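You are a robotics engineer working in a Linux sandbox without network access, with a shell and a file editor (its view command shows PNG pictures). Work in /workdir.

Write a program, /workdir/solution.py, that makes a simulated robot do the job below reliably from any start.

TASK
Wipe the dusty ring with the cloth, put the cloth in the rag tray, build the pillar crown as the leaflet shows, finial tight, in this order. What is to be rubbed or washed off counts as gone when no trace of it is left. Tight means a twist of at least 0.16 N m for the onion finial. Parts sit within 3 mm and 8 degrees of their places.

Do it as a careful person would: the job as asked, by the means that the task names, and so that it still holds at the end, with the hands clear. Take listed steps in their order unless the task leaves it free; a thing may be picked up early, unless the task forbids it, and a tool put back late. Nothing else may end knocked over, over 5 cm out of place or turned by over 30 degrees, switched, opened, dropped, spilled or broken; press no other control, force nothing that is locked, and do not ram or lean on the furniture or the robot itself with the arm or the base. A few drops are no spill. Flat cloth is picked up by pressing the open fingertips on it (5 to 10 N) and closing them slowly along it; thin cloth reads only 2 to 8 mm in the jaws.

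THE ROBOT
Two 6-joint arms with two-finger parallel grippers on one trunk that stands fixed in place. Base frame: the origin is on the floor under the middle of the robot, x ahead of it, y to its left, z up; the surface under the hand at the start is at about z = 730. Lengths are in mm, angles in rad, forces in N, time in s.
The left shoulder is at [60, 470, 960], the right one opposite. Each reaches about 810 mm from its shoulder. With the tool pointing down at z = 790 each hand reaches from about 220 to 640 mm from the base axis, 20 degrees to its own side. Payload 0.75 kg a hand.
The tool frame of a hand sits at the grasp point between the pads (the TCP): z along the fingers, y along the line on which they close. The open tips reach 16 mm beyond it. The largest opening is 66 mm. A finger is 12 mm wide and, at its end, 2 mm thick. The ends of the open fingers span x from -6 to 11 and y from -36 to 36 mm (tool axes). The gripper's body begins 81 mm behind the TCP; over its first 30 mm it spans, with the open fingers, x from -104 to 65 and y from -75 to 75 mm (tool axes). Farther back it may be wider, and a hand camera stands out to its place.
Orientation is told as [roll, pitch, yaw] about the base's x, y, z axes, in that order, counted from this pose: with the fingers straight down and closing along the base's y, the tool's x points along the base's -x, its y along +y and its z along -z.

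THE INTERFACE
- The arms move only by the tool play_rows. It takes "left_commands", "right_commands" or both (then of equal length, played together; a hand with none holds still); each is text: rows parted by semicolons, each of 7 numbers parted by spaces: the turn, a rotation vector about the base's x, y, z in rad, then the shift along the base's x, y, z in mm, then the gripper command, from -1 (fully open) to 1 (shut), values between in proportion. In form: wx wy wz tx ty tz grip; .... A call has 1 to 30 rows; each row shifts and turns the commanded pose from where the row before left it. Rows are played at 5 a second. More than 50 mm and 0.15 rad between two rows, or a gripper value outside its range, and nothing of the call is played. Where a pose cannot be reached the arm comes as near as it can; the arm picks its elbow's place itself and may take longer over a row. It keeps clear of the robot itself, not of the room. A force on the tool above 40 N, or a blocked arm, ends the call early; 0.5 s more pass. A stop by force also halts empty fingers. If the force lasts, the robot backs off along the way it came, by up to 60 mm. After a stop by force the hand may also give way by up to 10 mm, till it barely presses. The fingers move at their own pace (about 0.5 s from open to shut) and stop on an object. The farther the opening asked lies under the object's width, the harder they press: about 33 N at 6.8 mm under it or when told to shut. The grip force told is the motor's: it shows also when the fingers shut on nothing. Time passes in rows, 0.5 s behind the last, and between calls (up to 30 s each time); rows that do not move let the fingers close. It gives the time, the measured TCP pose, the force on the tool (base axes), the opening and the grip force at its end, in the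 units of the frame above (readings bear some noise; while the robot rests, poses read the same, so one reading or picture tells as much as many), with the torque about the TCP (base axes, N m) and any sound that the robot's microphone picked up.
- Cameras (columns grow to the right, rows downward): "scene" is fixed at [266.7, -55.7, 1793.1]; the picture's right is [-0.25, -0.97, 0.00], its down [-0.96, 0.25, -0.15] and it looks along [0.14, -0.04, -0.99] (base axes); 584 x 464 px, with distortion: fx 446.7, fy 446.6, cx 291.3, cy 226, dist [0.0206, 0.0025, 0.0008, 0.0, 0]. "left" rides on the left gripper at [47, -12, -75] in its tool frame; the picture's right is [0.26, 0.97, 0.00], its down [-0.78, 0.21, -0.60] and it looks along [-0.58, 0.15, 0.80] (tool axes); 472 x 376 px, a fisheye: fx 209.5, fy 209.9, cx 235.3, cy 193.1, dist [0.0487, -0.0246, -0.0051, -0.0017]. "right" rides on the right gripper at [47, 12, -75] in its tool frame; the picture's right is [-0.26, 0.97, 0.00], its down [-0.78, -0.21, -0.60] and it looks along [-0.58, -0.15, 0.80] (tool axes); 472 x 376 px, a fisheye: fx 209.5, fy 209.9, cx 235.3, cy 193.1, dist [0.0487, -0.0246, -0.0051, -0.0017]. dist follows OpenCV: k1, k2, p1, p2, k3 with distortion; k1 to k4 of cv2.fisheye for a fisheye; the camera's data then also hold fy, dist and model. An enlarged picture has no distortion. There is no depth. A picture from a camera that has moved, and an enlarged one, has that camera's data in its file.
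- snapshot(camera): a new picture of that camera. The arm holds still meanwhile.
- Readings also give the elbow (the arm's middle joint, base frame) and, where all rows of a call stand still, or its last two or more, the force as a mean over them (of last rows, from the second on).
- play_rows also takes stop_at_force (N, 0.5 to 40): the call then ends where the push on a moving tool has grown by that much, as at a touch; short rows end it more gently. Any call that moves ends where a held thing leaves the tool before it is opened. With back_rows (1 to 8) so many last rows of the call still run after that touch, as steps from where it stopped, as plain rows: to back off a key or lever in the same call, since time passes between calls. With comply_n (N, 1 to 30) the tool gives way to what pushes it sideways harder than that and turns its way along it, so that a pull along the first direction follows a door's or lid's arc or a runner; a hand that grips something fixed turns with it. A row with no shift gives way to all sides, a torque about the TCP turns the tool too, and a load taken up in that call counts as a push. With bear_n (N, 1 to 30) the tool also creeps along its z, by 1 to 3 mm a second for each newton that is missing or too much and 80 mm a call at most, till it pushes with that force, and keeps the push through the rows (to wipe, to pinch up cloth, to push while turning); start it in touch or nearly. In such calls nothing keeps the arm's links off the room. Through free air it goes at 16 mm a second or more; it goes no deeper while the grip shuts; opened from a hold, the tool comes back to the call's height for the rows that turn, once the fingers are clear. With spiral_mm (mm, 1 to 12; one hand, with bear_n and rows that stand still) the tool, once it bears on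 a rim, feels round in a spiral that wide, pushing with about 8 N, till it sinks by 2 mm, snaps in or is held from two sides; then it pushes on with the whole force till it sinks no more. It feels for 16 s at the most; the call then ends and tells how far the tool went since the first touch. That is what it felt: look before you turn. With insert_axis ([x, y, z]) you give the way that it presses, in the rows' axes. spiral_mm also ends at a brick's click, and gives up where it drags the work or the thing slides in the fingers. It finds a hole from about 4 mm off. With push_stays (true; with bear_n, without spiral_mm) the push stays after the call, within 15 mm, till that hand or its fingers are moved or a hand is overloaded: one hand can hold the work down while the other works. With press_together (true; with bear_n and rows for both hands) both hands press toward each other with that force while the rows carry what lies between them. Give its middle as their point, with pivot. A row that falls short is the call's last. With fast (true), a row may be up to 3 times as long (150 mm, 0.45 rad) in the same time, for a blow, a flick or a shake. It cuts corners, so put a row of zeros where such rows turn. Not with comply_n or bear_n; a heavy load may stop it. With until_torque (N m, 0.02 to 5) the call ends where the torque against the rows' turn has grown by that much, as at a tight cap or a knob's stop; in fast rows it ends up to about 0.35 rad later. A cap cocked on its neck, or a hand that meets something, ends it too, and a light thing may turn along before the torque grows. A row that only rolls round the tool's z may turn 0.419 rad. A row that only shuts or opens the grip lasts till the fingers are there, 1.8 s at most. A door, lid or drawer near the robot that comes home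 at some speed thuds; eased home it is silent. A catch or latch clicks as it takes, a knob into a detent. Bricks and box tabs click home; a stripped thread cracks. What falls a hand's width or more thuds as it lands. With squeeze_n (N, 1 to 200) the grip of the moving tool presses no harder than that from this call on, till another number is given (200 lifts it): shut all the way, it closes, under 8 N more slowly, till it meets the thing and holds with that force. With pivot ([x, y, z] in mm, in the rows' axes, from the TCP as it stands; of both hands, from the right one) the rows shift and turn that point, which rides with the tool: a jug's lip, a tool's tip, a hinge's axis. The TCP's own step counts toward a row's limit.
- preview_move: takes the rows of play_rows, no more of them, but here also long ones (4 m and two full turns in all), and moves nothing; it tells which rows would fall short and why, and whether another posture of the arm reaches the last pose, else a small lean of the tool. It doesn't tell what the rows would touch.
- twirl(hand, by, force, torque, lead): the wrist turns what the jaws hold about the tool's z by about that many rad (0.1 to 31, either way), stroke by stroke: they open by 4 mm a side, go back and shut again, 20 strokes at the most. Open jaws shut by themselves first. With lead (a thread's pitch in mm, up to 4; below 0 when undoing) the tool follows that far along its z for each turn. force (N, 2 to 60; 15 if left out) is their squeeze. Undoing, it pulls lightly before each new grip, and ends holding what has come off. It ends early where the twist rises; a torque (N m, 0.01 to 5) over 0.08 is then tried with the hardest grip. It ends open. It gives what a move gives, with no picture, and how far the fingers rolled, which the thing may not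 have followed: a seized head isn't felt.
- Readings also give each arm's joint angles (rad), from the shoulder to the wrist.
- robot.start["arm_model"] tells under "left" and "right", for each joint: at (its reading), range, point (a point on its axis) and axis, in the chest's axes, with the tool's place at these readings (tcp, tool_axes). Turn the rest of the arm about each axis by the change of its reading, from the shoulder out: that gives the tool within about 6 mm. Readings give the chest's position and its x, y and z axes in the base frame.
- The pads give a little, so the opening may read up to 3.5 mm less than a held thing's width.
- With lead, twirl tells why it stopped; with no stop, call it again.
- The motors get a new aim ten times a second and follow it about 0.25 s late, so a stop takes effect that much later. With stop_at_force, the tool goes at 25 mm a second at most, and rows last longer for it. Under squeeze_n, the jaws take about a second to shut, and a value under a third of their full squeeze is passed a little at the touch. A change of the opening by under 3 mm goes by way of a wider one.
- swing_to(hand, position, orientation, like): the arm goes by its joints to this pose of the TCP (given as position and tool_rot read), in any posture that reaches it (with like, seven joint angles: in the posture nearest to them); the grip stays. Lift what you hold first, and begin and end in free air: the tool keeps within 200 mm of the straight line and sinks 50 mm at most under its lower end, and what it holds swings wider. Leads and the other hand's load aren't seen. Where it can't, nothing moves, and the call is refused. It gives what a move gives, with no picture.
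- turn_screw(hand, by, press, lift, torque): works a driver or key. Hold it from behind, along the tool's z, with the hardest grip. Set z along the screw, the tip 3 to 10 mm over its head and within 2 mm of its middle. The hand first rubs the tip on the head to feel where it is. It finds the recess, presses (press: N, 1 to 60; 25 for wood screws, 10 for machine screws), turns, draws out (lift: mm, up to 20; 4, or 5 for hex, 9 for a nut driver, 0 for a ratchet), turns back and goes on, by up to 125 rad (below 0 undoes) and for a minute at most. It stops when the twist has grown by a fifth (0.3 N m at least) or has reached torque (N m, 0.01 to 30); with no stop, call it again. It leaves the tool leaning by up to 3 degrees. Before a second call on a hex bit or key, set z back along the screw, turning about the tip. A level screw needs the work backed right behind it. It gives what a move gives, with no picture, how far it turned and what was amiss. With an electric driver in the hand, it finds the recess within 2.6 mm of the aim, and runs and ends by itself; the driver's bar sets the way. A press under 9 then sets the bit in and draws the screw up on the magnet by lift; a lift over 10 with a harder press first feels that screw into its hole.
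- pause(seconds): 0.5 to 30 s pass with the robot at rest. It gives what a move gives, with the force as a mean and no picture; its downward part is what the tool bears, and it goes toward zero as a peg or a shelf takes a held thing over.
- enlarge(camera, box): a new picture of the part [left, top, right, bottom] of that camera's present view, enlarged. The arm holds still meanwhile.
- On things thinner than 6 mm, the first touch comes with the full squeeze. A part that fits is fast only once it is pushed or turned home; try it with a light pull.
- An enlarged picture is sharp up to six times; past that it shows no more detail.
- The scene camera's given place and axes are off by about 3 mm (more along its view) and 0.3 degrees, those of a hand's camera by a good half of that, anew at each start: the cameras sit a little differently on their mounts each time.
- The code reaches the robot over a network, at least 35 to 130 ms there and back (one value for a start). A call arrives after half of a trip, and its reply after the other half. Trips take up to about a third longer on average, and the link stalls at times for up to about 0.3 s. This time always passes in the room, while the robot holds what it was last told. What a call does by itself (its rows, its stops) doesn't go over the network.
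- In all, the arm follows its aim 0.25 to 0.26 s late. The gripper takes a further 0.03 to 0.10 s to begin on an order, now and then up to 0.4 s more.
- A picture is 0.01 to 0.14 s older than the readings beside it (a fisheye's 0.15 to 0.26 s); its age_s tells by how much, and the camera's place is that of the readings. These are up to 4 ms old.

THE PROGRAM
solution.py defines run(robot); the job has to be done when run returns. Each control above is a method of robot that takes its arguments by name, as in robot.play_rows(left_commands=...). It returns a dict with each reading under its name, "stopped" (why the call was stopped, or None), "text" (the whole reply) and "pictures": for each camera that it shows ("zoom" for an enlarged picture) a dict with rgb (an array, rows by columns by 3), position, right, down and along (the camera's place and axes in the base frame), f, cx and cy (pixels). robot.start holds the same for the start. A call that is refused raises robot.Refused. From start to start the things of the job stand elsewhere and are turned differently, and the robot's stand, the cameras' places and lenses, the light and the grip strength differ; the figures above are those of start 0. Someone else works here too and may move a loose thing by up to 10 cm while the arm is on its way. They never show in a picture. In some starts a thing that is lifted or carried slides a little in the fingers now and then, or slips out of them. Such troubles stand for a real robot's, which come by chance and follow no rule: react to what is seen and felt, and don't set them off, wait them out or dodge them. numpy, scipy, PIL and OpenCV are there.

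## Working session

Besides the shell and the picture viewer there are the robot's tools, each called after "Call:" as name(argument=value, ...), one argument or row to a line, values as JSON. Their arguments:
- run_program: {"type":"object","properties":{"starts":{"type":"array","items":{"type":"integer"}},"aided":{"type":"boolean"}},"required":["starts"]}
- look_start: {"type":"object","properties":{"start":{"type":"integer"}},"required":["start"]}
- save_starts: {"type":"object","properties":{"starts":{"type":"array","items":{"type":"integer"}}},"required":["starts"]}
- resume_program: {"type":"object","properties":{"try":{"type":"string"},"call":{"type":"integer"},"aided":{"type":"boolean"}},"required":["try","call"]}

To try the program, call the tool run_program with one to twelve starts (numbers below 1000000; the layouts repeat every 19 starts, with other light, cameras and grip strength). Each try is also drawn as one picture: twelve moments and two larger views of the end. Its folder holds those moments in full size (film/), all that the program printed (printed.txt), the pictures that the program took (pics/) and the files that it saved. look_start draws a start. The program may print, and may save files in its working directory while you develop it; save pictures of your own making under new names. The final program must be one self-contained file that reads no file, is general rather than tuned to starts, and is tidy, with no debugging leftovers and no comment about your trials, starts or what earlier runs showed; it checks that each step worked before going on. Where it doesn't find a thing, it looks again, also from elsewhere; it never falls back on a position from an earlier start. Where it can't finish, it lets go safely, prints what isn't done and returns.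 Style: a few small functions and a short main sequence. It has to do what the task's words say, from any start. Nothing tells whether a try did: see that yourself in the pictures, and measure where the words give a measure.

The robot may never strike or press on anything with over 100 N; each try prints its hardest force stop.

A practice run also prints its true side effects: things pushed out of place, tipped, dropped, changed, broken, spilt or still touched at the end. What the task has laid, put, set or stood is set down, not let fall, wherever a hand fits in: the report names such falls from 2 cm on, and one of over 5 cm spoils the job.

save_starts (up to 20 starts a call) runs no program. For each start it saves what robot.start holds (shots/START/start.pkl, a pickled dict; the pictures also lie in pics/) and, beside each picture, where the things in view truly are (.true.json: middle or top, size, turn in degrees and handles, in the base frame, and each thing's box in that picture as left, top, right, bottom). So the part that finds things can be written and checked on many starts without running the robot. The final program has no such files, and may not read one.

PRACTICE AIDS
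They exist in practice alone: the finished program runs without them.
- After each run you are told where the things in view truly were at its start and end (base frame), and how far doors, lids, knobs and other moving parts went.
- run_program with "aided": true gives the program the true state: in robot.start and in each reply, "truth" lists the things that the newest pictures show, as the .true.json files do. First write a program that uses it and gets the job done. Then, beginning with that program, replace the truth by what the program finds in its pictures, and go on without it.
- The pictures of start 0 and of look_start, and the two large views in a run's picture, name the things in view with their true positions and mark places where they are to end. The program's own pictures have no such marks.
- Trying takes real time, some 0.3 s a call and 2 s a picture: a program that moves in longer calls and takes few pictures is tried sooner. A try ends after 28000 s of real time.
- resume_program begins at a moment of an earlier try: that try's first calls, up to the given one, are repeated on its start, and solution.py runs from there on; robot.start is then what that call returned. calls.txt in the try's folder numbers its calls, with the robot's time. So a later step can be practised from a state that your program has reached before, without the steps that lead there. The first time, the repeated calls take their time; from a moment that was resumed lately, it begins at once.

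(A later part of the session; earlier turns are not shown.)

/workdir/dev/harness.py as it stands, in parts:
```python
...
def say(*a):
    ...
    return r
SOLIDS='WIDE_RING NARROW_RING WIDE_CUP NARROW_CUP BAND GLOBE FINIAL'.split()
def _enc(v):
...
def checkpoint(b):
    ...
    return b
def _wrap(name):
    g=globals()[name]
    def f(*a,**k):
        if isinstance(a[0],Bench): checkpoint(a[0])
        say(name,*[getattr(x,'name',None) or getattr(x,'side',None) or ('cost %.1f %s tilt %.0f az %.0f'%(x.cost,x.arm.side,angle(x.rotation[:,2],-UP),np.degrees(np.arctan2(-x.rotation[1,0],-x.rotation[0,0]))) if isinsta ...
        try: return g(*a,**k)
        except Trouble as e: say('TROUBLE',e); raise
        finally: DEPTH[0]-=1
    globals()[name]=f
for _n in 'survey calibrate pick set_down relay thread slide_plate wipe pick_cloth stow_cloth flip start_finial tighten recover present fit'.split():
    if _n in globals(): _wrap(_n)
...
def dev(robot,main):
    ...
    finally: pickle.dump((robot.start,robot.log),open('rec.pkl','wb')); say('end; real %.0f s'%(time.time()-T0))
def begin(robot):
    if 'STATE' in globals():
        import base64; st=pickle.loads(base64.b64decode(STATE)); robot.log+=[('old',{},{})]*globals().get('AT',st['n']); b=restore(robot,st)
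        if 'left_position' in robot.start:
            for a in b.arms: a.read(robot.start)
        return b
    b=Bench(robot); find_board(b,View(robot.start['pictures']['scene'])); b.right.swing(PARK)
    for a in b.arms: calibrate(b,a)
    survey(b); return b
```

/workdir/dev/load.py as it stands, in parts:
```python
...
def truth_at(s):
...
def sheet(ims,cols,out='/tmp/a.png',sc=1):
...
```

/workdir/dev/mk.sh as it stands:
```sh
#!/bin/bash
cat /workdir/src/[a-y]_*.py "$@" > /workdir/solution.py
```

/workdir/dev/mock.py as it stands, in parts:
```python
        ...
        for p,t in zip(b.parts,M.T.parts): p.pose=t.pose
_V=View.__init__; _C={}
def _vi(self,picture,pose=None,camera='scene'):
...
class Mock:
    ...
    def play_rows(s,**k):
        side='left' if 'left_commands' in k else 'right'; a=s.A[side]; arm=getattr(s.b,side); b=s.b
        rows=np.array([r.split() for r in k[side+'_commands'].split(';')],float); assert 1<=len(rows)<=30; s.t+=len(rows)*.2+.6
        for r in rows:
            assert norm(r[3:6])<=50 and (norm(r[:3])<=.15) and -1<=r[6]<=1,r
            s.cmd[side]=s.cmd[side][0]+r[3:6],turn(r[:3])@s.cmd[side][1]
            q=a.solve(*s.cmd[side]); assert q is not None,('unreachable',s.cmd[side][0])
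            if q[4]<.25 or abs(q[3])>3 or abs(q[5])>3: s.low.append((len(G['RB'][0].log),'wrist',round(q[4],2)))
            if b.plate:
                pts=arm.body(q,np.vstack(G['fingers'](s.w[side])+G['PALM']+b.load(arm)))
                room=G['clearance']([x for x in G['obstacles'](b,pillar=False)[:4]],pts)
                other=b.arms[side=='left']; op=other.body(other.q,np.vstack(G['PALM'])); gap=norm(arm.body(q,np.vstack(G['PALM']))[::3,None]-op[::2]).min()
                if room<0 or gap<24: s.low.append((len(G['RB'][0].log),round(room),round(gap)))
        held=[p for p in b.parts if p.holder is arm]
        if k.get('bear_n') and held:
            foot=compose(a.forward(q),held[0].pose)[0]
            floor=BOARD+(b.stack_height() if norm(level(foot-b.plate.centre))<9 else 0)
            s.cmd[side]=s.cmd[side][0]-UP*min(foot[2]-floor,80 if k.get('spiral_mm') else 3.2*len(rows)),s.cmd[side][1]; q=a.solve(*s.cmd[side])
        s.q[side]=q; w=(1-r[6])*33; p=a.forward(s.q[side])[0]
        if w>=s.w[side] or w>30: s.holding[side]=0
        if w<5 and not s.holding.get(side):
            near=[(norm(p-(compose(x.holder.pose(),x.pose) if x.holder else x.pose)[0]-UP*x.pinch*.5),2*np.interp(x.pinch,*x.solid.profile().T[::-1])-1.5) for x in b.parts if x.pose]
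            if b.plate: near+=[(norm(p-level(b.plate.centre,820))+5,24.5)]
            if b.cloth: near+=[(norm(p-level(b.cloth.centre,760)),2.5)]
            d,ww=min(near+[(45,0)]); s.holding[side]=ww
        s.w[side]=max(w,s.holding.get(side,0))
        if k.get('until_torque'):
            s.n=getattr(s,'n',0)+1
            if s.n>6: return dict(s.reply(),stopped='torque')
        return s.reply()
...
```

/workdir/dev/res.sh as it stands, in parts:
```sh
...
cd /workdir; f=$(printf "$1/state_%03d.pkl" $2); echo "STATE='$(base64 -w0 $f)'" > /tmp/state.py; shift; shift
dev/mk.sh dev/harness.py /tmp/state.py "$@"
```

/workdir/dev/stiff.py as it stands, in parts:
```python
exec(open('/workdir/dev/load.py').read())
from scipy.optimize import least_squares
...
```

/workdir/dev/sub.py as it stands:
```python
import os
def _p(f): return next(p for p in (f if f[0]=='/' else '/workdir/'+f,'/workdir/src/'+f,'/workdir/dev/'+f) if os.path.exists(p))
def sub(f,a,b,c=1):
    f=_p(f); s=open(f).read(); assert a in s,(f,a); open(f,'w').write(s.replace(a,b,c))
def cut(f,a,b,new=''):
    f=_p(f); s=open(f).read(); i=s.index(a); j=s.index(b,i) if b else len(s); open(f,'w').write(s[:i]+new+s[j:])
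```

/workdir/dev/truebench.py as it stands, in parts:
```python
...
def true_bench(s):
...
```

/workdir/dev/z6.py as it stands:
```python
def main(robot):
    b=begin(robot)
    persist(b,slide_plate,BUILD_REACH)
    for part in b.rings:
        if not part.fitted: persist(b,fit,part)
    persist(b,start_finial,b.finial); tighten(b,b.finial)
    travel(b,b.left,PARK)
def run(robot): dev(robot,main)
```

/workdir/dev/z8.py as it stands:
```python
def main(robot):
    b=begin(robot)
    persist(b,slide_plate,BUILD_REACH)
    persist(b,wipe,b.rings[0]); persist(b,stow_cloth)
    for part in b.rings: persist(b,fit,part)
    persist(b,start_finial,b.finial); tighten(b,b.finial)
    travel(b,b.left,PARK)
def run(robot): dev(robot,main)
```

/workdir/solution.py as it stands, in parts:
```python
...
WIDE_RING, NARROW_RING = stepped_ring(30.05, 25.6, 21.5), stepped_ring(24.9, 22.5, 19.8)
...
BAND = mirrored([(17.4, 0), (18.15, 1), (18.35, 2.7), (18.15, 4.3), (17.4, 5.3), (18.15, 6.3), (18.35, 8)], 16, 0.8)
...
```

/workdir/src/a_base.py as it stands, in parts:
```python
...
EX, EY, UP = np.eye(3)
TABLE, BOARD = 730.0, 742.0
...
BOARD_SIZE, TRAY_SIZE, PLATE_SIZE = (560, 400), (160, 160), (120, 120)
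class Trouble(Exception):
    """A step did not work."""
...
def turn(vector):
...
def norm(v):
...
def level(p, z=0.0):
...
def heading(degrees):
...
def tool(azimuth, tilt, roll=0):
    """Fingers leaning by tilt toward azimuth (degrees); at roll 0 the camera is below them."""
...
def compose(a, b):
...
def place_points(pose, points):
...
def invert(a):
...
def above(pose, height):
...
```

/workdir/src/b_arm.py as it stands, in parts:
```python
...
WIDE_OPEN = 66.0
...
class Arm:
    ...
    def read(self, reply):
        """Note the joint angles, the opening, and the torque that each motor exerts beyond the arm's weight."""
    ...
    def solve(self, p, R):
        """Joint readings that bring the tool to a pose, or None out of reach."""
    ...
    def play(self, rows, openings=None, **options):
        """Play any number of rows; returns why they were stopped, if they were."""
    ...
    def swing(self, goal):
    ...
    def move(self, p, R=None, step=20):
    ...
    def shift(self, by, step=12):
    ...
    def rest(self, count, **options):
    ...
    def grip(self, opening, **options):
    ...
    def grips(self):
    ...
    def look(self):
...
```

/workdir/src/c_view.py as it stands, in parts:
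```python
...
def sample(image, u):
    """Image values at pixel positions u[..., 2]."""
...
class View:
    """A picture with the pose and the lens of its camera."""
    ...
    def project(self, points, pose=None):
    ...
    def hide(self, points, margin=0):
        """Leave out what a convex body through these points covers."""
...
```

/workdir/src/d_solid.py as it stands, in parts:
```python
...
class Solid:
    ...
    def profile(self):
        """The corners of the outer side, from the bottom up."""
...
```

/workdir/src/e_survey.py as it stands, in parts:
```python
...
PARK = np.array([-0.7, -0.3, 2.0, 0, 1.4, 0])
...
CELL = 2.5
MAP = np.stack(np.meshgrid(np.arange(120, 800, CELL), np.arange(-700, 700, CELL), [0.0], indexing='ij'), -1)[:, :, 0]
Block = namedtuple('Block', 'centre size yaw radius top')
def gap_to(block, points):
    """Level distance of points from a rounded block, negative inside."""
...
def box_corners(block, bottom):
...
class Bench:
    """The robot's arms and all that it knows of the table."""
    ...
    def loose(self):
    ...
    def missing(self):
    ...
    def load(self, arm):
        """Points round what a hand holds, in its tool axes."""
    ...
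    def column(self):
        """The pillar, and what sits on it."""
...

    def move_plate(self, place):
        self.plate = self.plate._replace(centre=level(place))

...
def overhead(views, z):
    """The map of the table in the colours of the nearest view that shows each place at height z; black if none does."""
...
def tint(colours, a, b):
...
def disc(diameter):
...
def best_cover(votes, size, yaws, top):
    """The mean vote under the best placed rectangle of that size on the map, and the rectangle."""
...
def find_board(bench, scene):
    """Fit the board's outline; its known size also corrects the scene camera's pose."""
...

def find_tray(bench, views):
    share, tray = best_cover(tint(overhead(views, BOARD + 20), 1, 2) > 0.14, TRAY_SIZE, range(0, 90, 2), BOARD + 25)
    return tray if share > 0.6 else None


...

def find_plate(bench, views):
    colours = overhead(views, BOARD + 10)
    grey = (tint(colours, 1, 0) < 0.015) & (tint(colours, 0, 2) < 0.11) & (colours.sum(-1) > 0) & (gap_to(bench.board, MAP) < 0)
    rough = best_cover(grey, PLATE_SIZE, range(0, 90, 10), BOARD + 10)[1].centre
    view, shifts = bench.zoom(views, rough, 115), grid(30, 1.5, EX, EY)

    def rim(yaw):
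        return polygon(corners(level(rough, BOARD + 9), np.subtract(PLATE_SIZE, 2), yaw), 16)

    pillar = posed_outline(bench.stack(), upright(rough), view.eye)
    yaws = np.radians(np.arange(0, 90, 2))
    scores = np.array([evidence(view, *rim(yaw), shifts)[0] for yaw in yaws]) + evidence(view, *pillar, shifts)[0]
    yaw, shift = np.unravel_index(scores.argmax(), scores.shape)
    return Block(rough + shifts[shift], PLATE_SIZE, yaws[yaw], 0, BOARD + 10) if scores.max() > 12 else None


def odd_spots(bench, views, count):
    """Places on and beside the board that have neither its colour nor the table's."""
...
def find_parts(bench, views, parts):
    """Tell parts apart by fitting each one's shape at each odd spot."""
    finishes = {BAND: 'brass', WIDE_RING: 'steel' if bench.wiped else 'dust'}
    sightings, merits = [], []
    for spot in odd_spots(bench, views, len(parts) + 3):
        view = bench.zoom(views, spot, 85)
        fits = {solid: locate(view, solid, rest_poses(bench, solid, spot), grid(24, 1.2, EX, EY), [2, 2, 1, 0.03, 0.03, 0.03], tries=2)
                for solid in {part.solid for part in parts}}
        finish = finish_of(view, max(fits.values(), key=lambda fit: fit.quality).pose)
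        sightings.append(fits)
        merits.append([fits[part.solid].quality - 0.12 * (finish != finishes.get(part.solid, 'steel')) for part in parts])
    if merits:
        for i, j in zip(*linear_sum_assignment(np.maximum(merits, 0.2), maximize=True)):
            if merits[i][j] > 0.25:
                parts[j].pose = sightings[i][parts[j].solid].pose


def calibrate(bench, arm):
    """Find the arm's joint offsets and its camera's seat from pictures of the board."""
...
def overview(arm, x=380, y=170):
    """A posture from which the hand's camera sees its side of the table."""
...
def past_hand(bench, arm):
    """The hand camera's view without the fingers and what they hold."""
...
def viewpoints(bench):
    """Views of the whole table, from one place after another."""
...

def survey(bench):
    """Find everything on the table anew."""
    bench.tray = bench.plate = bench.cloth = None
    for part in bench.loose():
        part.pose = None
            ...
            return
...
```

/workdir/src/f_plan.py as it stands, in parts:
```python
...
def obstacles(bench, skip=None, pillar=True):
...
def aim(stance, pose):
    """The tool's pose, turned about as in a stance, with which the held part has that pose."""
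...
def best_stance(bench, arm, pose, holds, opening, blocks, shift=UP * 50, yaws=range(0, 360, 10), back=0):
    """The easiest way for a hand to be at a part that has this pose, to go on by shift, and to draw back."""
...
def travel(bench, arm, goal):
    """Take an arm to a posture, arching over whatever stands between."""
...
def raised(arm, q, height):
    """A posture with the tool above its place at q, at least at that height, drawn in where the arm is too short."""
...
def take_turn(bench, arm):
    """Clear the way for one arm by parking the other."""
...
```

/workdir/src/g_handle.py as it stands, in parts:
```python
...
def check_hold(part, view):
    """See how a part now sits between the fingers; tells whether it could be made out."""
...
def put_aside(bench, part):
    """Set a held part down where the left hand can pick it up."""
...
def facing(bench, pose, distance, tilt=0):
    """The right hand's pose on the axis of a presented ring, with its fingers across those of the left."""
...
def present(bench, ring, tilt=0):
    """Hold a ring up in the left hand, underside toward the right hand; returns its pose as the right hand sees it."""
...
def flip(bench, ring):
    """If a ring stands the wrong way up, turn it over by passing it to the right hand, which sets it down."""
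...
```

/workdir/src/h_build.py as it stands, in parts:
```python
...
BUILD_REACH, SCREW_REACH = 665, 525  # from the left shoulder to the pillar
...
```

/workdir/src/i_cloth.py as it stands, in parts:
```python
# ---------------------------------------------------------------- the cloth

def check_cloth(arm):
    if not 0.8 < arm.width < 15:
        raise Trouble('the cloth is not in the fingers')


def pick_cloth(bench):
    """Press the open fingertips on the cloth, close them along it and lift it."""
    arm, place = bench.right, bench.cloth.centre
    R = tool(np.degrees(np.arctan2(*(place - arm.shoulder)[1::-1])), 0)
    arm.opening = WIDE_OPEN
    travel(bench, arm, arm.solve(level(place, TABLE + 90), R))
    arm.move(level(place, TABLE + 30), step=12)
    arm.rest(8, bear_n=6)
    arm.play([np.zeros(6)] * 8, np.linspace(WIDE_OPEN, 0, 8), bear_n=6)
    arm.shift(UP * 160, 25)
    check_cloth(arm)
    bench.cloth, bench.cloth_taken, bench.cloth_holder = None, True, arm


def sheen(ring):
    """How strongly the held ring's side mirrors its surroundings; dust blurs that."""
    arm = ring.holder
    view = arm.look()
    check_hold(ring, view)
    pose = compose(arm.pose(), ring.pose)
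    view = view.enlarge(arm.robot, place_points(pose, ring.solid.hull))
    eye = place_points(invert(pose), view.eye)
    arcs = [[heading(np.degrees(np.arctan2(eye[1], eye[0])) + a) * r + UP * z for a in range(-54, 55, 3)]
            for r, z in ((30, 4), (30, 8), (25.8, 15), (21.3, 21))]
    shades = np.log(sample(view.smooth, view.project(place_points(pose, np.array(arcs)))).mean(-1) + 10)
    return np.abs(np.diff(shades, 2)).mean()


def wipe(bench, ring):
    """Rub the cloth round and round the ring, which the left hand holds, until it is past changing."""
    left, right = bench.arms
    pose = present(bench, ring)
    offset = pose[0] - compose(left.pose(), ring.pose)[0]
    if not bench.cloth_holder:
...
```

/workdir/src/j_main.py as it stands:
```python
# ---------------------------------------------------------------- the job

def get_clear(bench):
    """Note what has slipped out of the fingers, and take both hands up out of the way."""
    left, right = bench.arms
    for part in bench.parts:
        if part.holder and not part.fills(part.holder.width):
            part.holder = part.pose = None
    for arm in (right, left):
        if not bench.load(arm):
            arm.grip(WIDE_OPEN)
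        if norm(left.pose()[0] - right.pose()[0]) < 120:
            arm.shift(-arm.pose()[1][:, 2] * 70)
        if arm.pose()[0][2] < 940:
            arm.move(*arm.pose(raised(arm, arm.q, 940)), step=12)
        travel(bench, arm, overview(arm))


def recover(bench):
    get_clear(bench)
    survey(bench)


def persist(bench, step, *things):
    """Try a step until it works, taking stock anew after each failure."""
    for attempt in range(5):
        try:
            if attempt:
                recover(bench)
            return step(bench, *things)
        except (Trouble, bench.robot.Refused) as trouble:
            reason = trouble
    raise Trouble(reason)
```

```bash
cd /workdir; cat >> dev/load.py <<'E'
class Replay3:
    """moves return the last reading before the next recorded snapshot"""
    def __init__(s,d):
        s.start,s.log=pickle.load(open(d+'/rec.pkl','rb')); s.snaps=[i for i,l in enumerate(s.log) if l[0]=='snapshot']; s.k=0
    def play_rows(s,**k):
        i=s.snaps[min(s.k,len(s.snaps)-1)]
        return dict(next(l[2] for l in s.log[i::-1] if l[0]=='play_rows'),stopped=None)
    def snapshot(s,camera):
        l=s.log[s.snaps[s.k]]; s.k+=1; assert l[1]['camera']==camera,(l[1],camera); return l[2]
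    def enlarge(s,camera,box):
        i=s.snaps[s.k-1]; j=next((j for j in range(i,len(s.log)) if s.log[j][0]=='play_rows'),len(s.log))
        return min((l for l in s.log[i:j] if l[0]=='enlarge' and l[1]['camera']==camera),key=lambda l:np.abs(np.subtract(l[1]['box'],box)).sum())[2]
    def goto(s,n,b):
        """make call number n (1-based, a snapshot) the next one"""
        s.k=s.snaps.index(n-1); r=s.play_rows()
        for a in b.arms: a.read(r)
def replayed(d):
    R=Replay3(d); b=Bench(R); find_board(b,View(R.start['pictures']['scene']))
    for a in b.arms: calibrate(b,a)
    return b
E
cat > /tmp/t3.py <<'E'
exec(open('/workdir/dev/load.py').read())
import glob
ims=[]
for d in sorted(glob.glob('runs/024_*'))+sorted(glob.glob('runs/025_*'))+sorted(glob.glob('runs/033_*'))+['runs/038_start5']:
    s=int(d.split('start')[1]); b=replayed(d); views=next(viewpoints(b))
    T={t['name']:t for t in truth_at(s)}
    C=overhead(views,TABLE+15); out=[]
    for n,r in (('cloth',50),('plate',50),('dusty',26)):
        t=[t for k,t in T.items() if n in k][0]; m=(norm(MAP-level(t['centre']))<r)&(C.sum(-1)>0)
        c=C[m]; out.append('%s sum %s warm %s'%(n,np.percentile(c.sum(1),[10,50,90]).round(),np.percentile(tint(c,0,2),[10,50,90])))
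    o=gap_to(b.board,MAP); c=C[(o>20)&(o<150)&(np.abs(MAP[...,0]-b.board.centre[0])<190)&(C.sum(-1)>150)]
    print(s,*out,'wood',np.median(c.sum(1)).round(),np.median(tint(c,0,2)).round(2),sep=' | ')
    ims.append(np.clip(C[::-1,::-1,::-1]*.6,0,255).astype(np.uint8))
sheet(ims,3,sc=.9)
E
python3 /tmp/t3.py 2>&1 | tail -20
```

```text
190 | cloth sum [452. 620. 664.] warm [0.05 0.06 0.07] | plate sum [281. 334. 352.] warm [0.02 0.03 0.03] | dusty sum [174. 404. 517.] warm [0.02 0.04 0.05] | wood | 438.0 | 0.14
192 | cloth sum [511. 636. 694.] warm [0.07 0.07 0.08] | plate sum [259. 302. 340.] warm [0.04 0.05 0.05] | dusty sum [169. 453. 539.] warm [0.03 0.05 0.06] | wood | 510.0 | 0.16
193 | cloth sum [403. 609. 656.] warm [0.06 0.06 0.08] | plate sum [278. 308. 339.] warm [0.03 0.04 0.04] | dusty sum [198. 457. 541.] warm [0.02 0.04 0.05] | wood | 429.0 | 0.15
197 | cloth sum [469. 639. 681.] warm [0.06 0.06 0.07] | plate sum [265. 294. 356.] warm [0.02 0.03 0.04] | dusty sum [206. 420. 504.] warm [0.02 0.03 0.05] | wood | 444.0 | 0.14
205 | cloth sum [519. 639. 709.] warm [0.04 0.04 0.05] | plate sum [287. 334. 349.] warm [0.   0.   0.01] | dusty sum [210. 526. 581.] warm [-0.01  0.01  0.02] | wood | 477.0 | 0.12
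320 | cloth sum [464. 630. 671.] warm [0.04 0.04 0.07] | plate sum [278. 306. 349.] warm [0.   0.02 0.04] | dusty sum [189. 508. 603.] warm [0.02 0.04 0.05] | wood | 435.0 | 0.13
190 | cloth sum [353. 551. 623.] warm [0.05 0.06 0.1 ] | plate sum [258. 298. 329.] warm [0.02 0.03 0.03] | dusty sum [168. 395. 511.] warm [0.02 0.04 0.04] | wood | 412.0 | 0.14
192 | cloth sum [495. 605. 702.] warm [0.07 0.08 0.09] | plate sum [257. 299. 351.] warm [0.04 0.05 0.05] | dusty sum [171. 448. 537.] warm [0.04 0.05 0.06] | wood | 493.0 | 0.16
194 | cloth sum [401. 573. 653.] warm [0.04 0.05 0.07] | plate sum [244. 328. 400.] warm [-0.    0.    0.02] | dusty sum [162. 400. 486.] warm [-0.01  0.02  0.02] | wood | 446.0 | 0.13
14 | cloth sum [468. 604. 665.] warm [0.07 0.07 0.1 ] | plate sum [264. 348. 464.] warm [0.04 0.04 0.05] | dusty sum [155. 395. 487.] warm [0.05 0.06 0.07] | wood | 456.0 | 0.16
3 | cloth sum [360. 567. 609.] warm [0.06 0.08 0.12] | plate sum [266. 341. 354.] warm [0.05 0.07 0.07] | dusty sum [193. 467. 532.] warm [0.06 0.08 0.08] | wood | 412.0 | 0.18
4 | cloth sum [419. 594. 678.] warm [0.05 0.05 0.08] | plate sum [267. 337. 399.] warm [0.02 0.03 0.04] | dusty sum [163. 420. 481.] warm [0.02 0.04 0.05] | wood | 455.0 | 0.15
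5 | cloth sum [340. 579. 612.] warm [0.07 0.07 0.1 ] | plate sum [224. 255. 271.] warm [0.06 0.07 0.08] | dusty sum [171. 382. 429.] warm [0.04 0.05 0.08] | wood | 433.0 | 0.16
```

View /tmp/a.png

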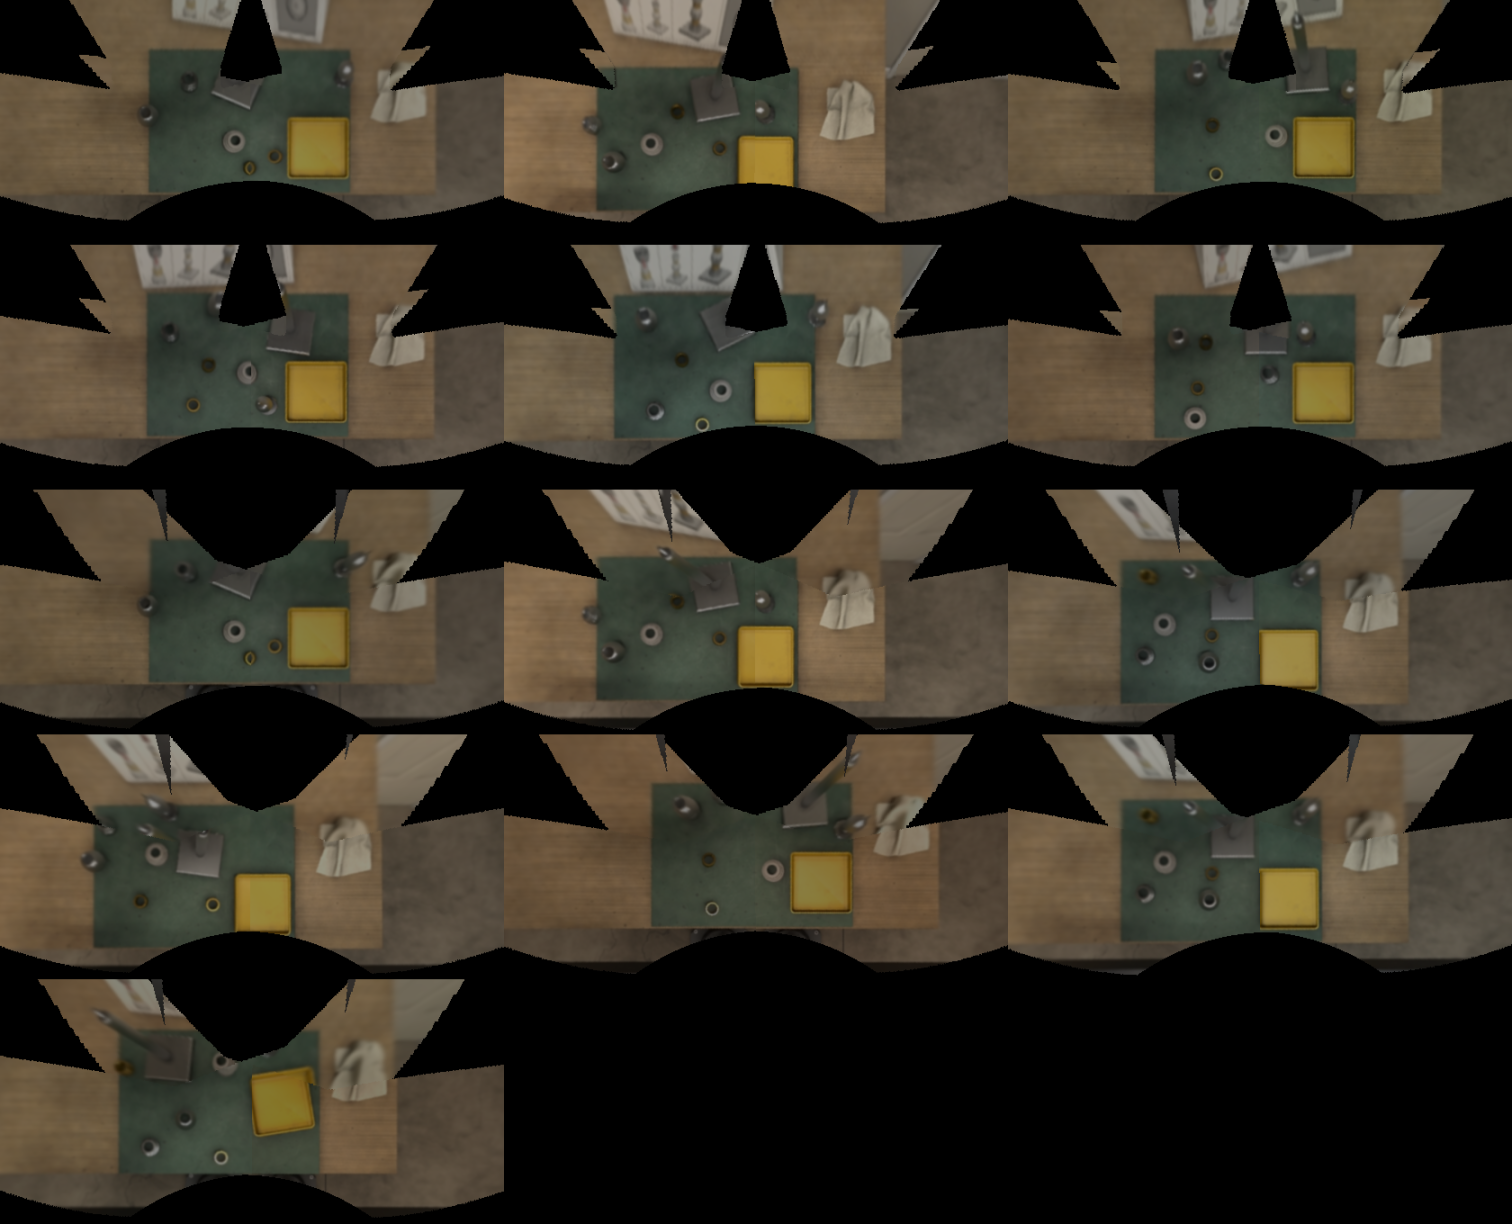

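```bash
cd /workdir; cat > /tmp/ed2.py <<'E'
import sys; sys.path.insert(0,'/workdir/dev')
from sub import *
cut('e_survey.py','def find_tray','def find_plate','''def pale_cells(bench, colours):
    """The cells of the map, short of the leaflet, that are as pale as the cloth."""
    outside = gap_to(bench.board, MAP)
    near = (outside < 350) & (np.abs(MAP[..., 0] - bench.board.centre[0]) < BOARD_SIZE[1] / 2 + 20)
    wood = np.median(colours[near & (outside > 0) & (outside < 200) & (tint(colours, 0, 2) > 0.08)], 0)
    pale = np.uint8(near & (colours[..., 2] > 1.3 * wood[2]) & (colours[..., 0] > 0.9 * wood[0]))
    return cv2.morphologyEx(cv2.morphologyEx(pale, cv2.MORPH_CLOSE, disc(25)), cv2.MORPH_OPEN, disc(30))


def find_tray(bench, views):
    colours = overhead(views, BOARD + 20)
    yellow, green = tint(colours, 1, 2) > 0.14, tint(colours, 1, 0) > 0.015
    share, tray = best_cover(np.maximum(yellow, 0.5 * pale_cells(bench, colours)) - green, TRAY_SIZE, range(0, 90, 2), BOARD + 25)
    return tray if share > 0.55 else None


def find_cloth(bench, views):
    labels = cv2.connectedComponents(pale_cells(bench, overhead(views, BOARD + 10)))[1]
    patch = MAP[labels == 1 + np.bincount(labels.ravel(), minlength=2)[1:].argmax()]
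    if len(patch) * CELL ** 2 < 5500:
        return None
    _, size, degrees = cv2.minAreaRect(np.float32(patch[:, :2]))
    return Block(patch.mean(0), size, np.radians(degrees), 0, bench.surface(patch.mean(0)) + 35)


''')
sub('e_survey.py','''    def move_plate(self''','''    def surface(self, place):
        return BOARD if gap_to(self.board, place) < 30 else TABLE

    def move_plate(self''')
cut('e_survey.py','def survey(bench)',None,'''def mask(views, *blocks):
    for view in views:
        for block in filter(None, blocks):
            view.hide(box_corners(block._replace(radius=block.radius + 4), BOARD))


def survey(bench):
    """Find everything on the table anew; a part that stays out of sight is left without a pose."""
    tray = cloth = plate = None
    for part in bench.loose():
        part.pose = None
    for views in viewpoints(bench):
        tray, cloth = tray or find_tray(bench, views), cloth or find_cloth(bench, views)
        mask(views, tray, cloth)
        plate = plate or find_plate(bench, views)
        if tray and plate and (cloth or bench.cloth_holder or bench.stowed):
            bench.tray, bench.cloth, bench.plate = tray, cloth, plate
            mask(views, plate, *bench.column(), *(part.block() for part in bench.loose()))
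            find_parts(bench, views, bench.missing())
            if not bench.missing():
                return
    if not (plate and bench.plate is plate):
        raise Trouble('the tray, the cloth or the pillar is not in sight')

''')
sub('e_survey.py','for spot in odd_spots(bench, views, len(parts) + 3):','for spot in odd_spots(bench, views, len(parts) + 3) if parts else ():')
sub('e_survey.py',"finishes = {BAND: 'brass', WIDE_RING: 'steel' if bench.wiped else 'dust'}","finishes = {BAND: 'brass', WIDE_RING: 'steel' if bench.wiped else 'dust'}")
open('/workdir/src/i_cloth.py','w').write('''# ---------------------------------------------------------------- the cloth

def check_cloth(arm):
    if not 0.8 < arm.width < 15:
        raise Trouble('the cloth is not in the fingers')


def over(arm, place, z):
    """The pose of a hand that points down at a place from that height."""
    return level(place, z), tool(np.degrees(np.arctan2(*(place - arm.shoulder)[1::-1])), 0)


def pick_cloth(bench):
    """Press the open fingertips on the cloth, close them along it and lift it."""
    arm = bench.right
    if not bench.cloth:
        raise Trouble('the cloth is not in sight')
    arm.opening = WIDE_OPEN
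    travel(bench, arm, arm.solve(*over(arm, bench.cloth.centre, 1000)))
    place = (find_cloth(bench, [past_hand(bench, arm)]) or bench.cloth).centre
    say('cloth', bench.cloth.centre, place)
    travel(bench, arm, arm.solve(*over(arm, place, bench.surface(place) + 90)))
    arm.look()
    arm.move(level(place, bench.surface(place) + 34), step=12)
    arm.look()
    arm.rest(9, bear_n=6)
    arm.play([np.zeros(6)] * 8, np.linspace(WIDE_OPEN, 0, 8), bear_n=6)
    arm.shift(UP * 160, 25)
    check_cloth(arm)
    bench.cloth_home = bench.cloth_home or bench.cloth
    bench.cloth, bench.cloth_holder = None, arm


def lay_cloth(bench, bed):
    """Lay the held cloth along a diagonal of the tray or of its old place."""
    arm = bench.right
    pose = level(bed.centre, bench.surface(bed.centre) + 22), turn(UP * bed.yaw)
    holds = [(UP * 16, tool(0, tilt).T) for tilt in (0, 12, 24)]
    blocks = [block for block in obstacles(bench) if block is not bed]
    stance = best_stance(bench, arm, pose, holds, WIDE_OPEN, blocks, UP * 80, range(45, 360, 90))
    if stance.hold is None:
        raise Trouble('no room to lay the cloth down')
    take_turn(bench, arm)
    travel(bench, arm, arm.solve(*aim(stance, above(pose, 90))))
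    check_cloth(arm)
    arm.move(*aim(stance, pose), step=12)
    arm.grip(WIDE_OPEN)
    bench.cloth_holder = None
    arm.shift(UP * 110, 20)


def sheen(ring):
    """How strongly the held ring's side mirrors its surroundings; dust blurs that."""
    arm = ring.holder
    view = arm.look()
    check_hold(ring, view)
    pose = compose(arm.pose(), ring.pose)
    view = view.enlarge(arm.robot, place_points(pose, ring.solid.hull))
    eye = place_points(invert(pose), view.eye)
    arcs = [[heading(np.degrees(np.arctan2(eye[1], eye[0])) + a) * r + UP * z for a in range(-54, 55, 3)]
            for r, z in ((30, 4), (30, 8), (25.8, 15), (21.3, 21))]
    shades = np.log(sample(view.smooth, view.project(place_points(pose, np.array(arcs)))).mean(-1) + 10)
    return np.abs(np.diff(shades, 2)).mean()


def rub(bench, pose):
    """Push the cloth into the presented ring, circle it round a few times, and draw it back."""
    right = bench.right
    right.move(*facing(bench, pose, -7))
    circles = [30 * min(1, k / 3, (30 - k) / 2) * pose[1] @ heading(36 * k) for k in range(31)]
    stopped = right.play(np.c_[np.zeros((30, 3)), np.diff(circles, axis=0)])
    right.move(*facing(bench, pose, 100), step=25)
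    check_cloth(right)
    bench.left.rest(1)


def wipe(bench, ring):
    """Rub the ring, which the left hand holds, until it shines, and then once more."""
    left, right = bench.arms
    flip(bench, ring)
    pose = present(bench, ring)
    offset = pose[0] - compose(left.pose(), ring.pose)[0]
    right.move(*facing(bench, pose, 100))
    pick_cloth(bench)
    travel(bench, right, right.solve(*facing(bench, pose, 100)))
    shines = [sheen(ring)]
    while len(shines) < 4 or min(shines[-2:]) < 0.12:
        if len(shines) > 8:
            raise Trouble('the dust does not come off')
        p, R = compose(left.pose(), ring.pose)
        rub(bench, (p + offset, R))
        shines.append(sheen(ring))
    say('shines', np.round(np.array(shines) * 100))
    bench.wiped = True


def in_tray(bench):
    return bench.cloth and gap_to(bench.tray, bench.cloth.centre) < -45


def stow_cloth(bench):
    """Lay the cloth in the tray and see that it lies there."""
    arm = bench.right
    if not in_tray(bench):
        if not bench.cloth_holder:
            pick_cloth(bench)
        lay_cloth(bench, bench.tray)
        travel(bench, arm, arm.solve(level(bench.tray.centre, 1060), tool(0, 0)))
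        views = [past_hand(bench, arm)]
        say('tray', bench.tray.centre, find_tray(bench, views), find_cloth(bench, views))
        bench.tray, bench.cloth = find_tray(bench, views) or bench.tray, find_cloth(bench, views)
    if not in_tray(bench):
        raise Trouble('the cloth does not lie in the tray')
    bench.stowed = True


''')
open('/workdir/src/j_main.py','w').write('''# ---------------------------------------------------------------- the job

def prepare(bench):
    """Find the board, calibrate both arms on it and find the things of the job."""
    find_board(bench, View(bench.robot.start['pictures']['scene']))
    bench.right.swing(PARK)
    if not bench.board:
        bench.left.swing(PARK)
        find_board(bench, View(bench.robot.snapshot(camera='scene')['pictures']['scene']))
    if not bench.board:
        raise Trouble('the board is not in sight')
    for arm in bench.arms:
        calibrate(bench, arm)
    survey(bench)


def get_clear(bench):
    """Note what has slipped out of the fingers, and take both hands up out of the way."""
    left, right = bench.arms
    for arm in bench.arms:
        arm.rest(2, squeeze_n=200)
    for part in bench.parts:
        if part.holder and not part.holder.grips():
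            part.holder = part.pose = None
    if right.width < 0.8:
        bench.cloth_holder = None
    for arm in (right, left):
        if not bench.load(arm):
            arm.grip(WIDE_OPEN)
        if norm(left.pose()[0] - right.pose()[0]) < 120:
            arm.shift(-arm.pose()[1][:, 2] * 70)
        if arm.pose()[0][2] < 940:
            arm.move(*arm.pose(raised(arm, arm.q, 940)), step=12)
        travel(bench, arm, overview(arm))


def take_stock(bench):
    """Get clear, find everything anew and put down what the hands still hold."""
    get_clear(bench)
    if bench.cloth_holder and not bench.wiped:
        lay_cloth(bench, bench.cloth_home)
        travel(bench, bench.right, overview(bench.right))
    survey(bench)
    for part in bench.parts:
        if part.holder:
            put_aside(bench, part)


def persist(bench, step, *things):
    """Try a step until it works, taking stock after each failure."""
    for attempt in range(6):
        try:
            if attempt:
                take_stock(bench)
            return step(bench, *things)
        except (Trouble, bench.robot.Refused) as trouble:
            reason = trouble
    raise Trouble(reason)


def withdraw(bench):
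    """Put down whatever is still held and park both arms."""
    get_clear(bench)
    for part in bench.parts:
        if part.holder:
            put_aside(bench, part)
    if bench.cloth_holder:
        lay_cloth(bench, bench.cloth_home)
    for arm in bench.arms:
        travel(bench, arm, PARK)


def run(robot):
    bench = Bench(robot)
    steps = [('bring the pillar within reach', slide_plate, BUILD_REACH),
             ('wipe the dusty ring', wipe, bench.rings[0]),
             ('put the cloth in the tray', stow_cloth),
             *[('fit the ' + ring.name, fit, ring) for ring in bench.rings],
             ('screw on the finial', crown, bench.finial)]
    try:
        prepare(bench)
        while steps:
            persist(bench, *steps[0][1:])
            steps.pop(0)
    except (Trouble, robot.Refused) as trouble:
        print('Gave up, as %s. Not done: %s.' % (trouble, ', '.join(step[0] for step in steps)))
    try:
        if bench.plate:
            withdraw(bench)
    except (Trouble, robot.Refused) as trouble:
        print('The hands are not put away, as %s.' % trouble)
''')
sub('harness.py',"start_finial tighten recover present fit'","start_finial tighten take_stock present fit crown lay_cloth withdraw'")
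sub('harness.py',"def begin(robot):","_run=run\ndef begin(robot):")
cut('harness.py',"    b=Bench(robot); find_board",None,"    b=Bench(robot); prepare(b); return b\n")
open('/workdir/dev/z8.py','w').write("def run(robot): dev(robot,_run)\n")
open('/workdir/dev/z6.py','w').write('''def wipe(b,r): b.wiped=False
def stow_cloth(b): b.stowed=False
def run(robot): dev(robot,_run)
''')
sub('mock.py',"2*np.interp(x.pinch,*x.solid.profile().T[::-1])-1.5)","2*x.solid.radius-4)")
sub('mock.py',"UP*x.pinch*.5","UP*x.solid.pinch*.5")
sub('mock.py',"_V=View.__init__","def find_tray(b,v): return b.tray\ndef find_cloth(b,v): return b.cloth or b.tray\ndef sheen(r): return .3\n_V=View.__init__")
sub('mock.py',"            if b.cloth: near+=","            if b.plate and b.finial.fitted: near+=[(norm(p-level(b.plate.centre,912)),40)]\n            if b.cloth: near+=")
E
python3 /tmp/ed2.py; cat > /tmp/t3.py <<'E'
exec(open('/workdir/dev/load.py').read())
import glob
for d in sorted(glob.glob('runs/024_*'))+sorted(glob.glob('runs/025_*'))+sorted(glob.glob('runs/033_*'))+['runs/038_start5']:
    s=int(d.split('start')[1]); b=replayed(d)
    T={t['name']:t for t in truth_at(s)}; g=lambda n:level([t for k,t in T.items() if n in k][0]['centre'])
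    try: survey(b)
    except Exception as e: print(s,'ERR',repr(e)); continue
    print(s,'tray',b.tray.centre-g('tray'),'cloth',b.cloth.centre-g('cloth'),np.round(b.cloth.size),'plate',b.plate.centre-g('plate'),[p.name for p in b.missing()],b.robot.k)
E
python3 /tmp/t3.py 2>&1 | tail -20; dev/mk.sh dev/harness.py dev/z8.py; python3 dev/mock.py 0 3 4 7
```

```text
190 tray [ 2. -5.  0.] cloth [-37.44   7.8    0.  ] [146. 141.] plate [ 2.  -2.5  0. ] [] 14
192 tray [7.  2.5 0. ] cloth [-20.96   3.42   0.  ] [142. 155.] plate [3. 3. 0.] [] 14
193 tray [4.5 0.  0. ] cloth [-26.86  13.65   0.  ] [148. 162.] plate [5.  0.5 0. ] [] 14
197 tray [4.5 0.  0. ] cloth [-36.06  13.74   0.  ] [144. 140.] plate [3.5 0.  0. ] [] 14
205 tray [2. 5. 0.] cloth [-19.12   6.69   0.  ] [157. 142.] plate [2.5 4.5 0. ] [] 14
320 tray [2.  2.5 0. ] cloth [-31.24  17.01   0.  ] [148. 162.] plate [-1.   2.5  0. ] [] 14
190 tray [ 2. -5.  0.] cloth [-29.83  10.47   0.  ] [150. 155.] plate [ 1.5 -4.   0. ] [] 14
192 tray [2.  2.5 0. ] cloth [-27.91   2.97   0.  ] [131. 158.] plate [1.5 4.5 0. ] [] 14
194 tray [-5.5 -2.5  0. ] cloth [-31.95  -0.65   0.  ] [148. 152.] plate [-8. -1.  0.] [] 14
14 tray [-3.  0.  0.] cloth [-30.4   0.6   0. ] [145. 152.] plate [-6.5  0.   0. ] [] 14
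3 tray [ 2.  -2.5  0. ] cloth [-19.47  11.76   0.  ] [160. 150.] plate [3.5 0.5 0. ] [] 14
4 tray [ 9.5 -2.5  0. ] cloth [-19.75  -4.81   0.  ] [144. 158.] plate [10. -2.  0.] [] 14
5 tray [1.5 7.5 0. ] cloth [-18.42  10.56   0.  ] [158. 154.] plate [5.5 9.5 0. ] [] 14
CRASH PicklingError("Can't pickle <class 'Solid'>: attribute lookup Solid on builtins failed")
0 t 4 calls 1 cpu 0 relays 0 low {}
%.0f'%(x.cost,x.arm.side,angle(x.rotation[:,2],-UP),np.degrees(np.arctan2(-x.rotation[1,0],-x.rotation[0,0]))) if isinstance(x,Stance) else x if isinstance(x,(np.ndarray,int,float)) else '') for x in a[1:]]); DEPTH[0]+=1
                               ^^^^^^^^^^^^^^^^
  File "/workdir/solution.py", line 1595, in checkpoint
    def restore(robot,st):
        ^^^^^^^^^^^^^^^^^^
_pickle.PicklingError: Can't pickle <class 'Solid'>: attribute lookup Solid on builtins failed

   1     4 end; real 0 s

CRASH PicklingError("Can't pickle <class 'Solid'>: attribute lookup Solid on builtins failed")
3 t 3 calls 1 cpu 0 relays 0 low {}
%.0f'%(x.cost,x.arm.side,angle(x.rotation[:,2],-UP),np.degrees(np.arctan2(-x.rotation[1,0],-x.rotation[0,0]))) if isinstance(x,Stance) else x if isinstance(x,(np.ndarray,int,float)) else '') for x in a[1:]]); DEPTH[0]+=1
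                               ^^^^^^^^^^^^^^^^
  File "/workdir/solution.py", line 1595, in checkpoint
    def restore(robot,st):
        ^^^^^^^^^^^^^^^^^^
_pickle.PicklingError: Can't pickle <class 'Solid'>: attribute lookup Solid on builtins failed

   1     3 end; real 0 s

CRASH PicklingError("Can't pickle <class 'Solid'>: attribute lookup Solid on builtins failed")
4 t 5 calls 1 cpu 0 relays 0 low {}
%.0f'%(x.cost,x.arm.side,angle(x.rotation[:,2],-UP),np.degrees(np.arctan2(-x.rotation[1,0],-x.rotation[0,0]))) if isinstance(x,Stance) else x if isinstance(x,(np.ndarray,int,float)) else '') for x in a[1:]]); DEPTH[0]+=1
                               ^^^^^^^^^^^^^^^^
  File "/workdir/solution.py", line 1595, in checkpoint
    def restore(robot,st):
        ^^^^^^^^^^^^^^^^^^
_pickle.PicklingError: Can't pickle <class 'Solid'>: attribute lookup Solid on builtins failed

   1     5 end; real 0 s

CRASH PicklingError("Can't pickle <class 'Solid'>: attribute lookup Solid on builtins failed")
7 t 5 calls 1 cpu 0 relays 0 low {}
%.0f'%(x.cost,x.arm.side,angle(x.rotation[:,2],-UP),np.degrees(np.arctan2(-x.rotation[1,0],-x.rotation[0,0]))) if isinstance(x,Stance) else x if isinstance(x,(np.ndarray,int,float)) else '') for x in a[1:]]); DEPTH[0]+=1
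                               ^^^^^^^^^^^^^^^^
  File "/workdir/solution.py", line 1595, in checkpoint
    def restore(robot,st):
        ^^^^^^^^^^^^^^^^^^
_pickle.PicklingError: Can't pickle <class 'Solid'>: attribute lookup Solid on builtins failed

   1     5 end; real 0 s
```

```bash
cd /workdir; python3 - <<'E'
import sys; sys.path.insert(0,'/workdir/dev')
from sub import *
cut('harness.py',"SOLIDS='WIDE","def _wrap")
sub('harness.py',"        if isinstance(a[0],Bench): checkpoint(a[0])\n","")
cut('harness.py',"    if 'STATE' in globals()","    b=Bench(robot); prepare")
E
wc -l src/*.py | tail -1; dev/mk.sh dev/harness.py dev/z8.py; (python3 dev/mock.py 0 1 2 3 4 5 6 7 8 9 > /tmp/m1.txt 2>&1 & python3 dev/mock.py 10 11 12 13 14 15 16 17 18 > /tmp/m2.txt 2>&1; wait); cat /tmp/m1.txt /tmp/m2.txt | cut -c1-250
```

```text
 1551 total
0 t 492 calls 259 cpu 56 relays 1 low {}
Gave up, as the cloth is not in sight. Not done: put the cloth in the tray, fit the dusty ring, fit the first band, fit the globe, fit the second band, fit the bright ring, screw on the finial.
1 t 217 calls 106 cpu 22 relays 0 low {}
2 t 502 calls 262 cpu 55 relays 1 low {}
3 t 513 calls 271 cpu 47 relays 1 low {}
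4 t 504 calls 262 cpu 52 relays 1 low {}
Gave up, as the cloth is not in sight. Not done: put the cloth in the tray, fit the dusty ring, fit the first band, fit the globe, fit the second band, fit the bright ring, screw on the finial.
5 t 217 calls 106 cpu 18 relays 0 low {}
6 t 499 calls 259 cpu 52 relays 1 low {}
7 t 550 calls 287 cpu 64 relays 2 low {}
Gave up, as the cloth is not in sight. Not done: put the cloth in the tray, fit the dusty ring, fit the first band, fit the globe, fit the second band, fit the bright ring, screw on the finial.
8 t 219 calls 106 cpu 17 relays 0 low {}
9 t 552 calls 291 cpu 66 relays 2 low {}
Gave up, as no way to bring the first band to the left hand. Not done: fit the first band, fit the globe, fit the second band, fit the bright ring, screw on the finial.
10 t 252 calls 125 cpu 56 relays 6 low {}
11 t 523 calls 273 cpu 54 relays 1 low {}
12 t 492 calls 260 cpu 46 relays 1 low {}
Gave up, as the cloth is not in sight. Not done: put the cloth in the tray, fit the dusty ring, fit the first band, fit the globe, fit the second band, fit the bright ring, screw on the finial.
13 t 214 calls 106 cpu 19 relays 0 low {}
14 t 468 calls 251 cpu 54 relays 1 low {}
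15 t 497 calls 258 cpu 49 relays 1 low {}
16 t 533 calls 286 cpu 61 relays 2 low {}
17 t 499 calls 260 cpu 46 relays 1 low {}
18 t 498 calls 260 cpu 50 relays 1 low {}
```

```bash
cd /workdir; grep -B6 -m1 TROUBLE /tmp/mock1/log.txt | cut -c1-170; grep -v " move \| zoom\| fit r" /tmp/mock10/log.txt | head -30 | cut -c1-170; cat > /tmp/t2.py <<'E'
exec(open('/workdir/dev/truebench.py').read().split("if __name__")[0])
for s in (1,5,8,13,10):
    b=true_bench(s); print(s,b.tray.centre,norm(level(b.tray.centre-b.right.shoulder)),b.plate.centre,[p.pose[0][:2] for p in b.parts])
E
python3 /tmp/t2.py; wc -l src/*.py
```

```text
  43   103   move r [ 416.  -106.7  999.5] err [0. 0. 0.] calls 1 E [-0.  -0.  -0.   0.1 -0.3  0.2] w 2.5
  44   104   shines [30. 30. 30. 30.]
  44   104 stow_cloth
  44   104   lay_cloth 
  47   116     move r [373.4  10.4 778.6] err [-0.  0. -0.] calls 1 E [-0.  -0.  -0.   0.2  0.1  0.3] w 2.5
  49   119     move r [373.4  10.4 888.6] err [ 0.  0. -0.] calls 1 E [-0.  -0.  -0.   0.1  0.   0.3] w 66.0
  49   119   TROUBLE out of reach of the right hand
   1     4 calibrate left
   2     9 calibrate right
   3    10 survey
   5    19 slide_plate 665
  15    41 wipe dusty ring
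  15    41   flip dusty ring
  15    41   present dusty ring
  15    41     pick dusty ring cost 2.2 left tilt 45 az -130
  34    81   pick_cloth
  36    84     cloth [ 502. -411.    0.] [ 502. -411.    0.]
  56   134   shines [30. 30. 30. 30.]
  56   134 stow_cloth
  56   134   lay_cloth 
  63   152   tray [ 333. -180.    0.] Block(centre=array([ 333., -180.,    0.]), size=(160, 160), yaw=np.float64(0.0), radius=0, top=767) Block(centre=array([ 333., -180.
  63   152 fit dusty ring
  63   152   slide_plate 665
  63   152   flip dusty ring
  63   152   thread dusty ring
  72   171     press 5 {} went [  0.   -0.  -28.8] E [-0.  -0.  -0.  -0.2  0.2 -0.2] w 56.1 ['']
  74   176     press 7 {} went [-0.  0. -8.] E [-0.  -0.  -0.  -0.2  0.2 -0.2] w 56.1 ['']
  74   176     seat 1.1368683772161603e-13
  76   179 fit first band
  76   179   slide_plate 665
  76   179   flip first band
  76   179   relay first band 45
  76   179     TROUBLE no way to bring the first band to the left hand
  76   179   TROUBLE no way to bring the first band to the left hand
  76   179 take_stock
  83   195   survey
  85   198 fit first band
1 [378.  15.   0.] 579.9560328162817 [551.  28.   0.] [array([464., 176.]), array([560., 327.]), array([500., 256.]), array([560., 328.]), array([477., 368.]), array([ 590., -121.])]
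5 [451. -90.   0.] 545.2348118013009 [574. 216.   0.] [array([558.,  65.]), array([303.,  80.]), array([404., 175.]), array([545., 338.]), array([332., 272.]), array([608., -55.])]
8 [365.  45.   0.] 598.5398900658167 [554. 134.   0.] [array([368., 187.]), array([574., 276.]), array([330., 283.]), array([394., 363.]), array([529., 389.]), array([512., -89.])]
13 [390. -51.   0.] 533.348853940833 [596. 143.   0.] [array([439., 101.]), array([466., 236.]), array([627., 321.]), array([466., 237.]), array([315., 256.]), array([ 616., -111.])]
10 [ 333. -180.    0.] 398.2825630127435 [546. -89.   0.] [array([285.,  28.]), array([571., 100.]), array([381., -12.]), array([430., 282.]), array([384., 177.]), array([ 539., -227.])]
   89 src/a_base.py
  182 src/b_arm.py
  140 src/c_view.py
  135 src/d_solid.py
  303 src/e_survey.py
  109 src/f_plan.py
  178 src/g_handle.py
  208 src/h_build.py
  116 src/i_cloth.py
   91 src/j_main.py
 1551 total
```

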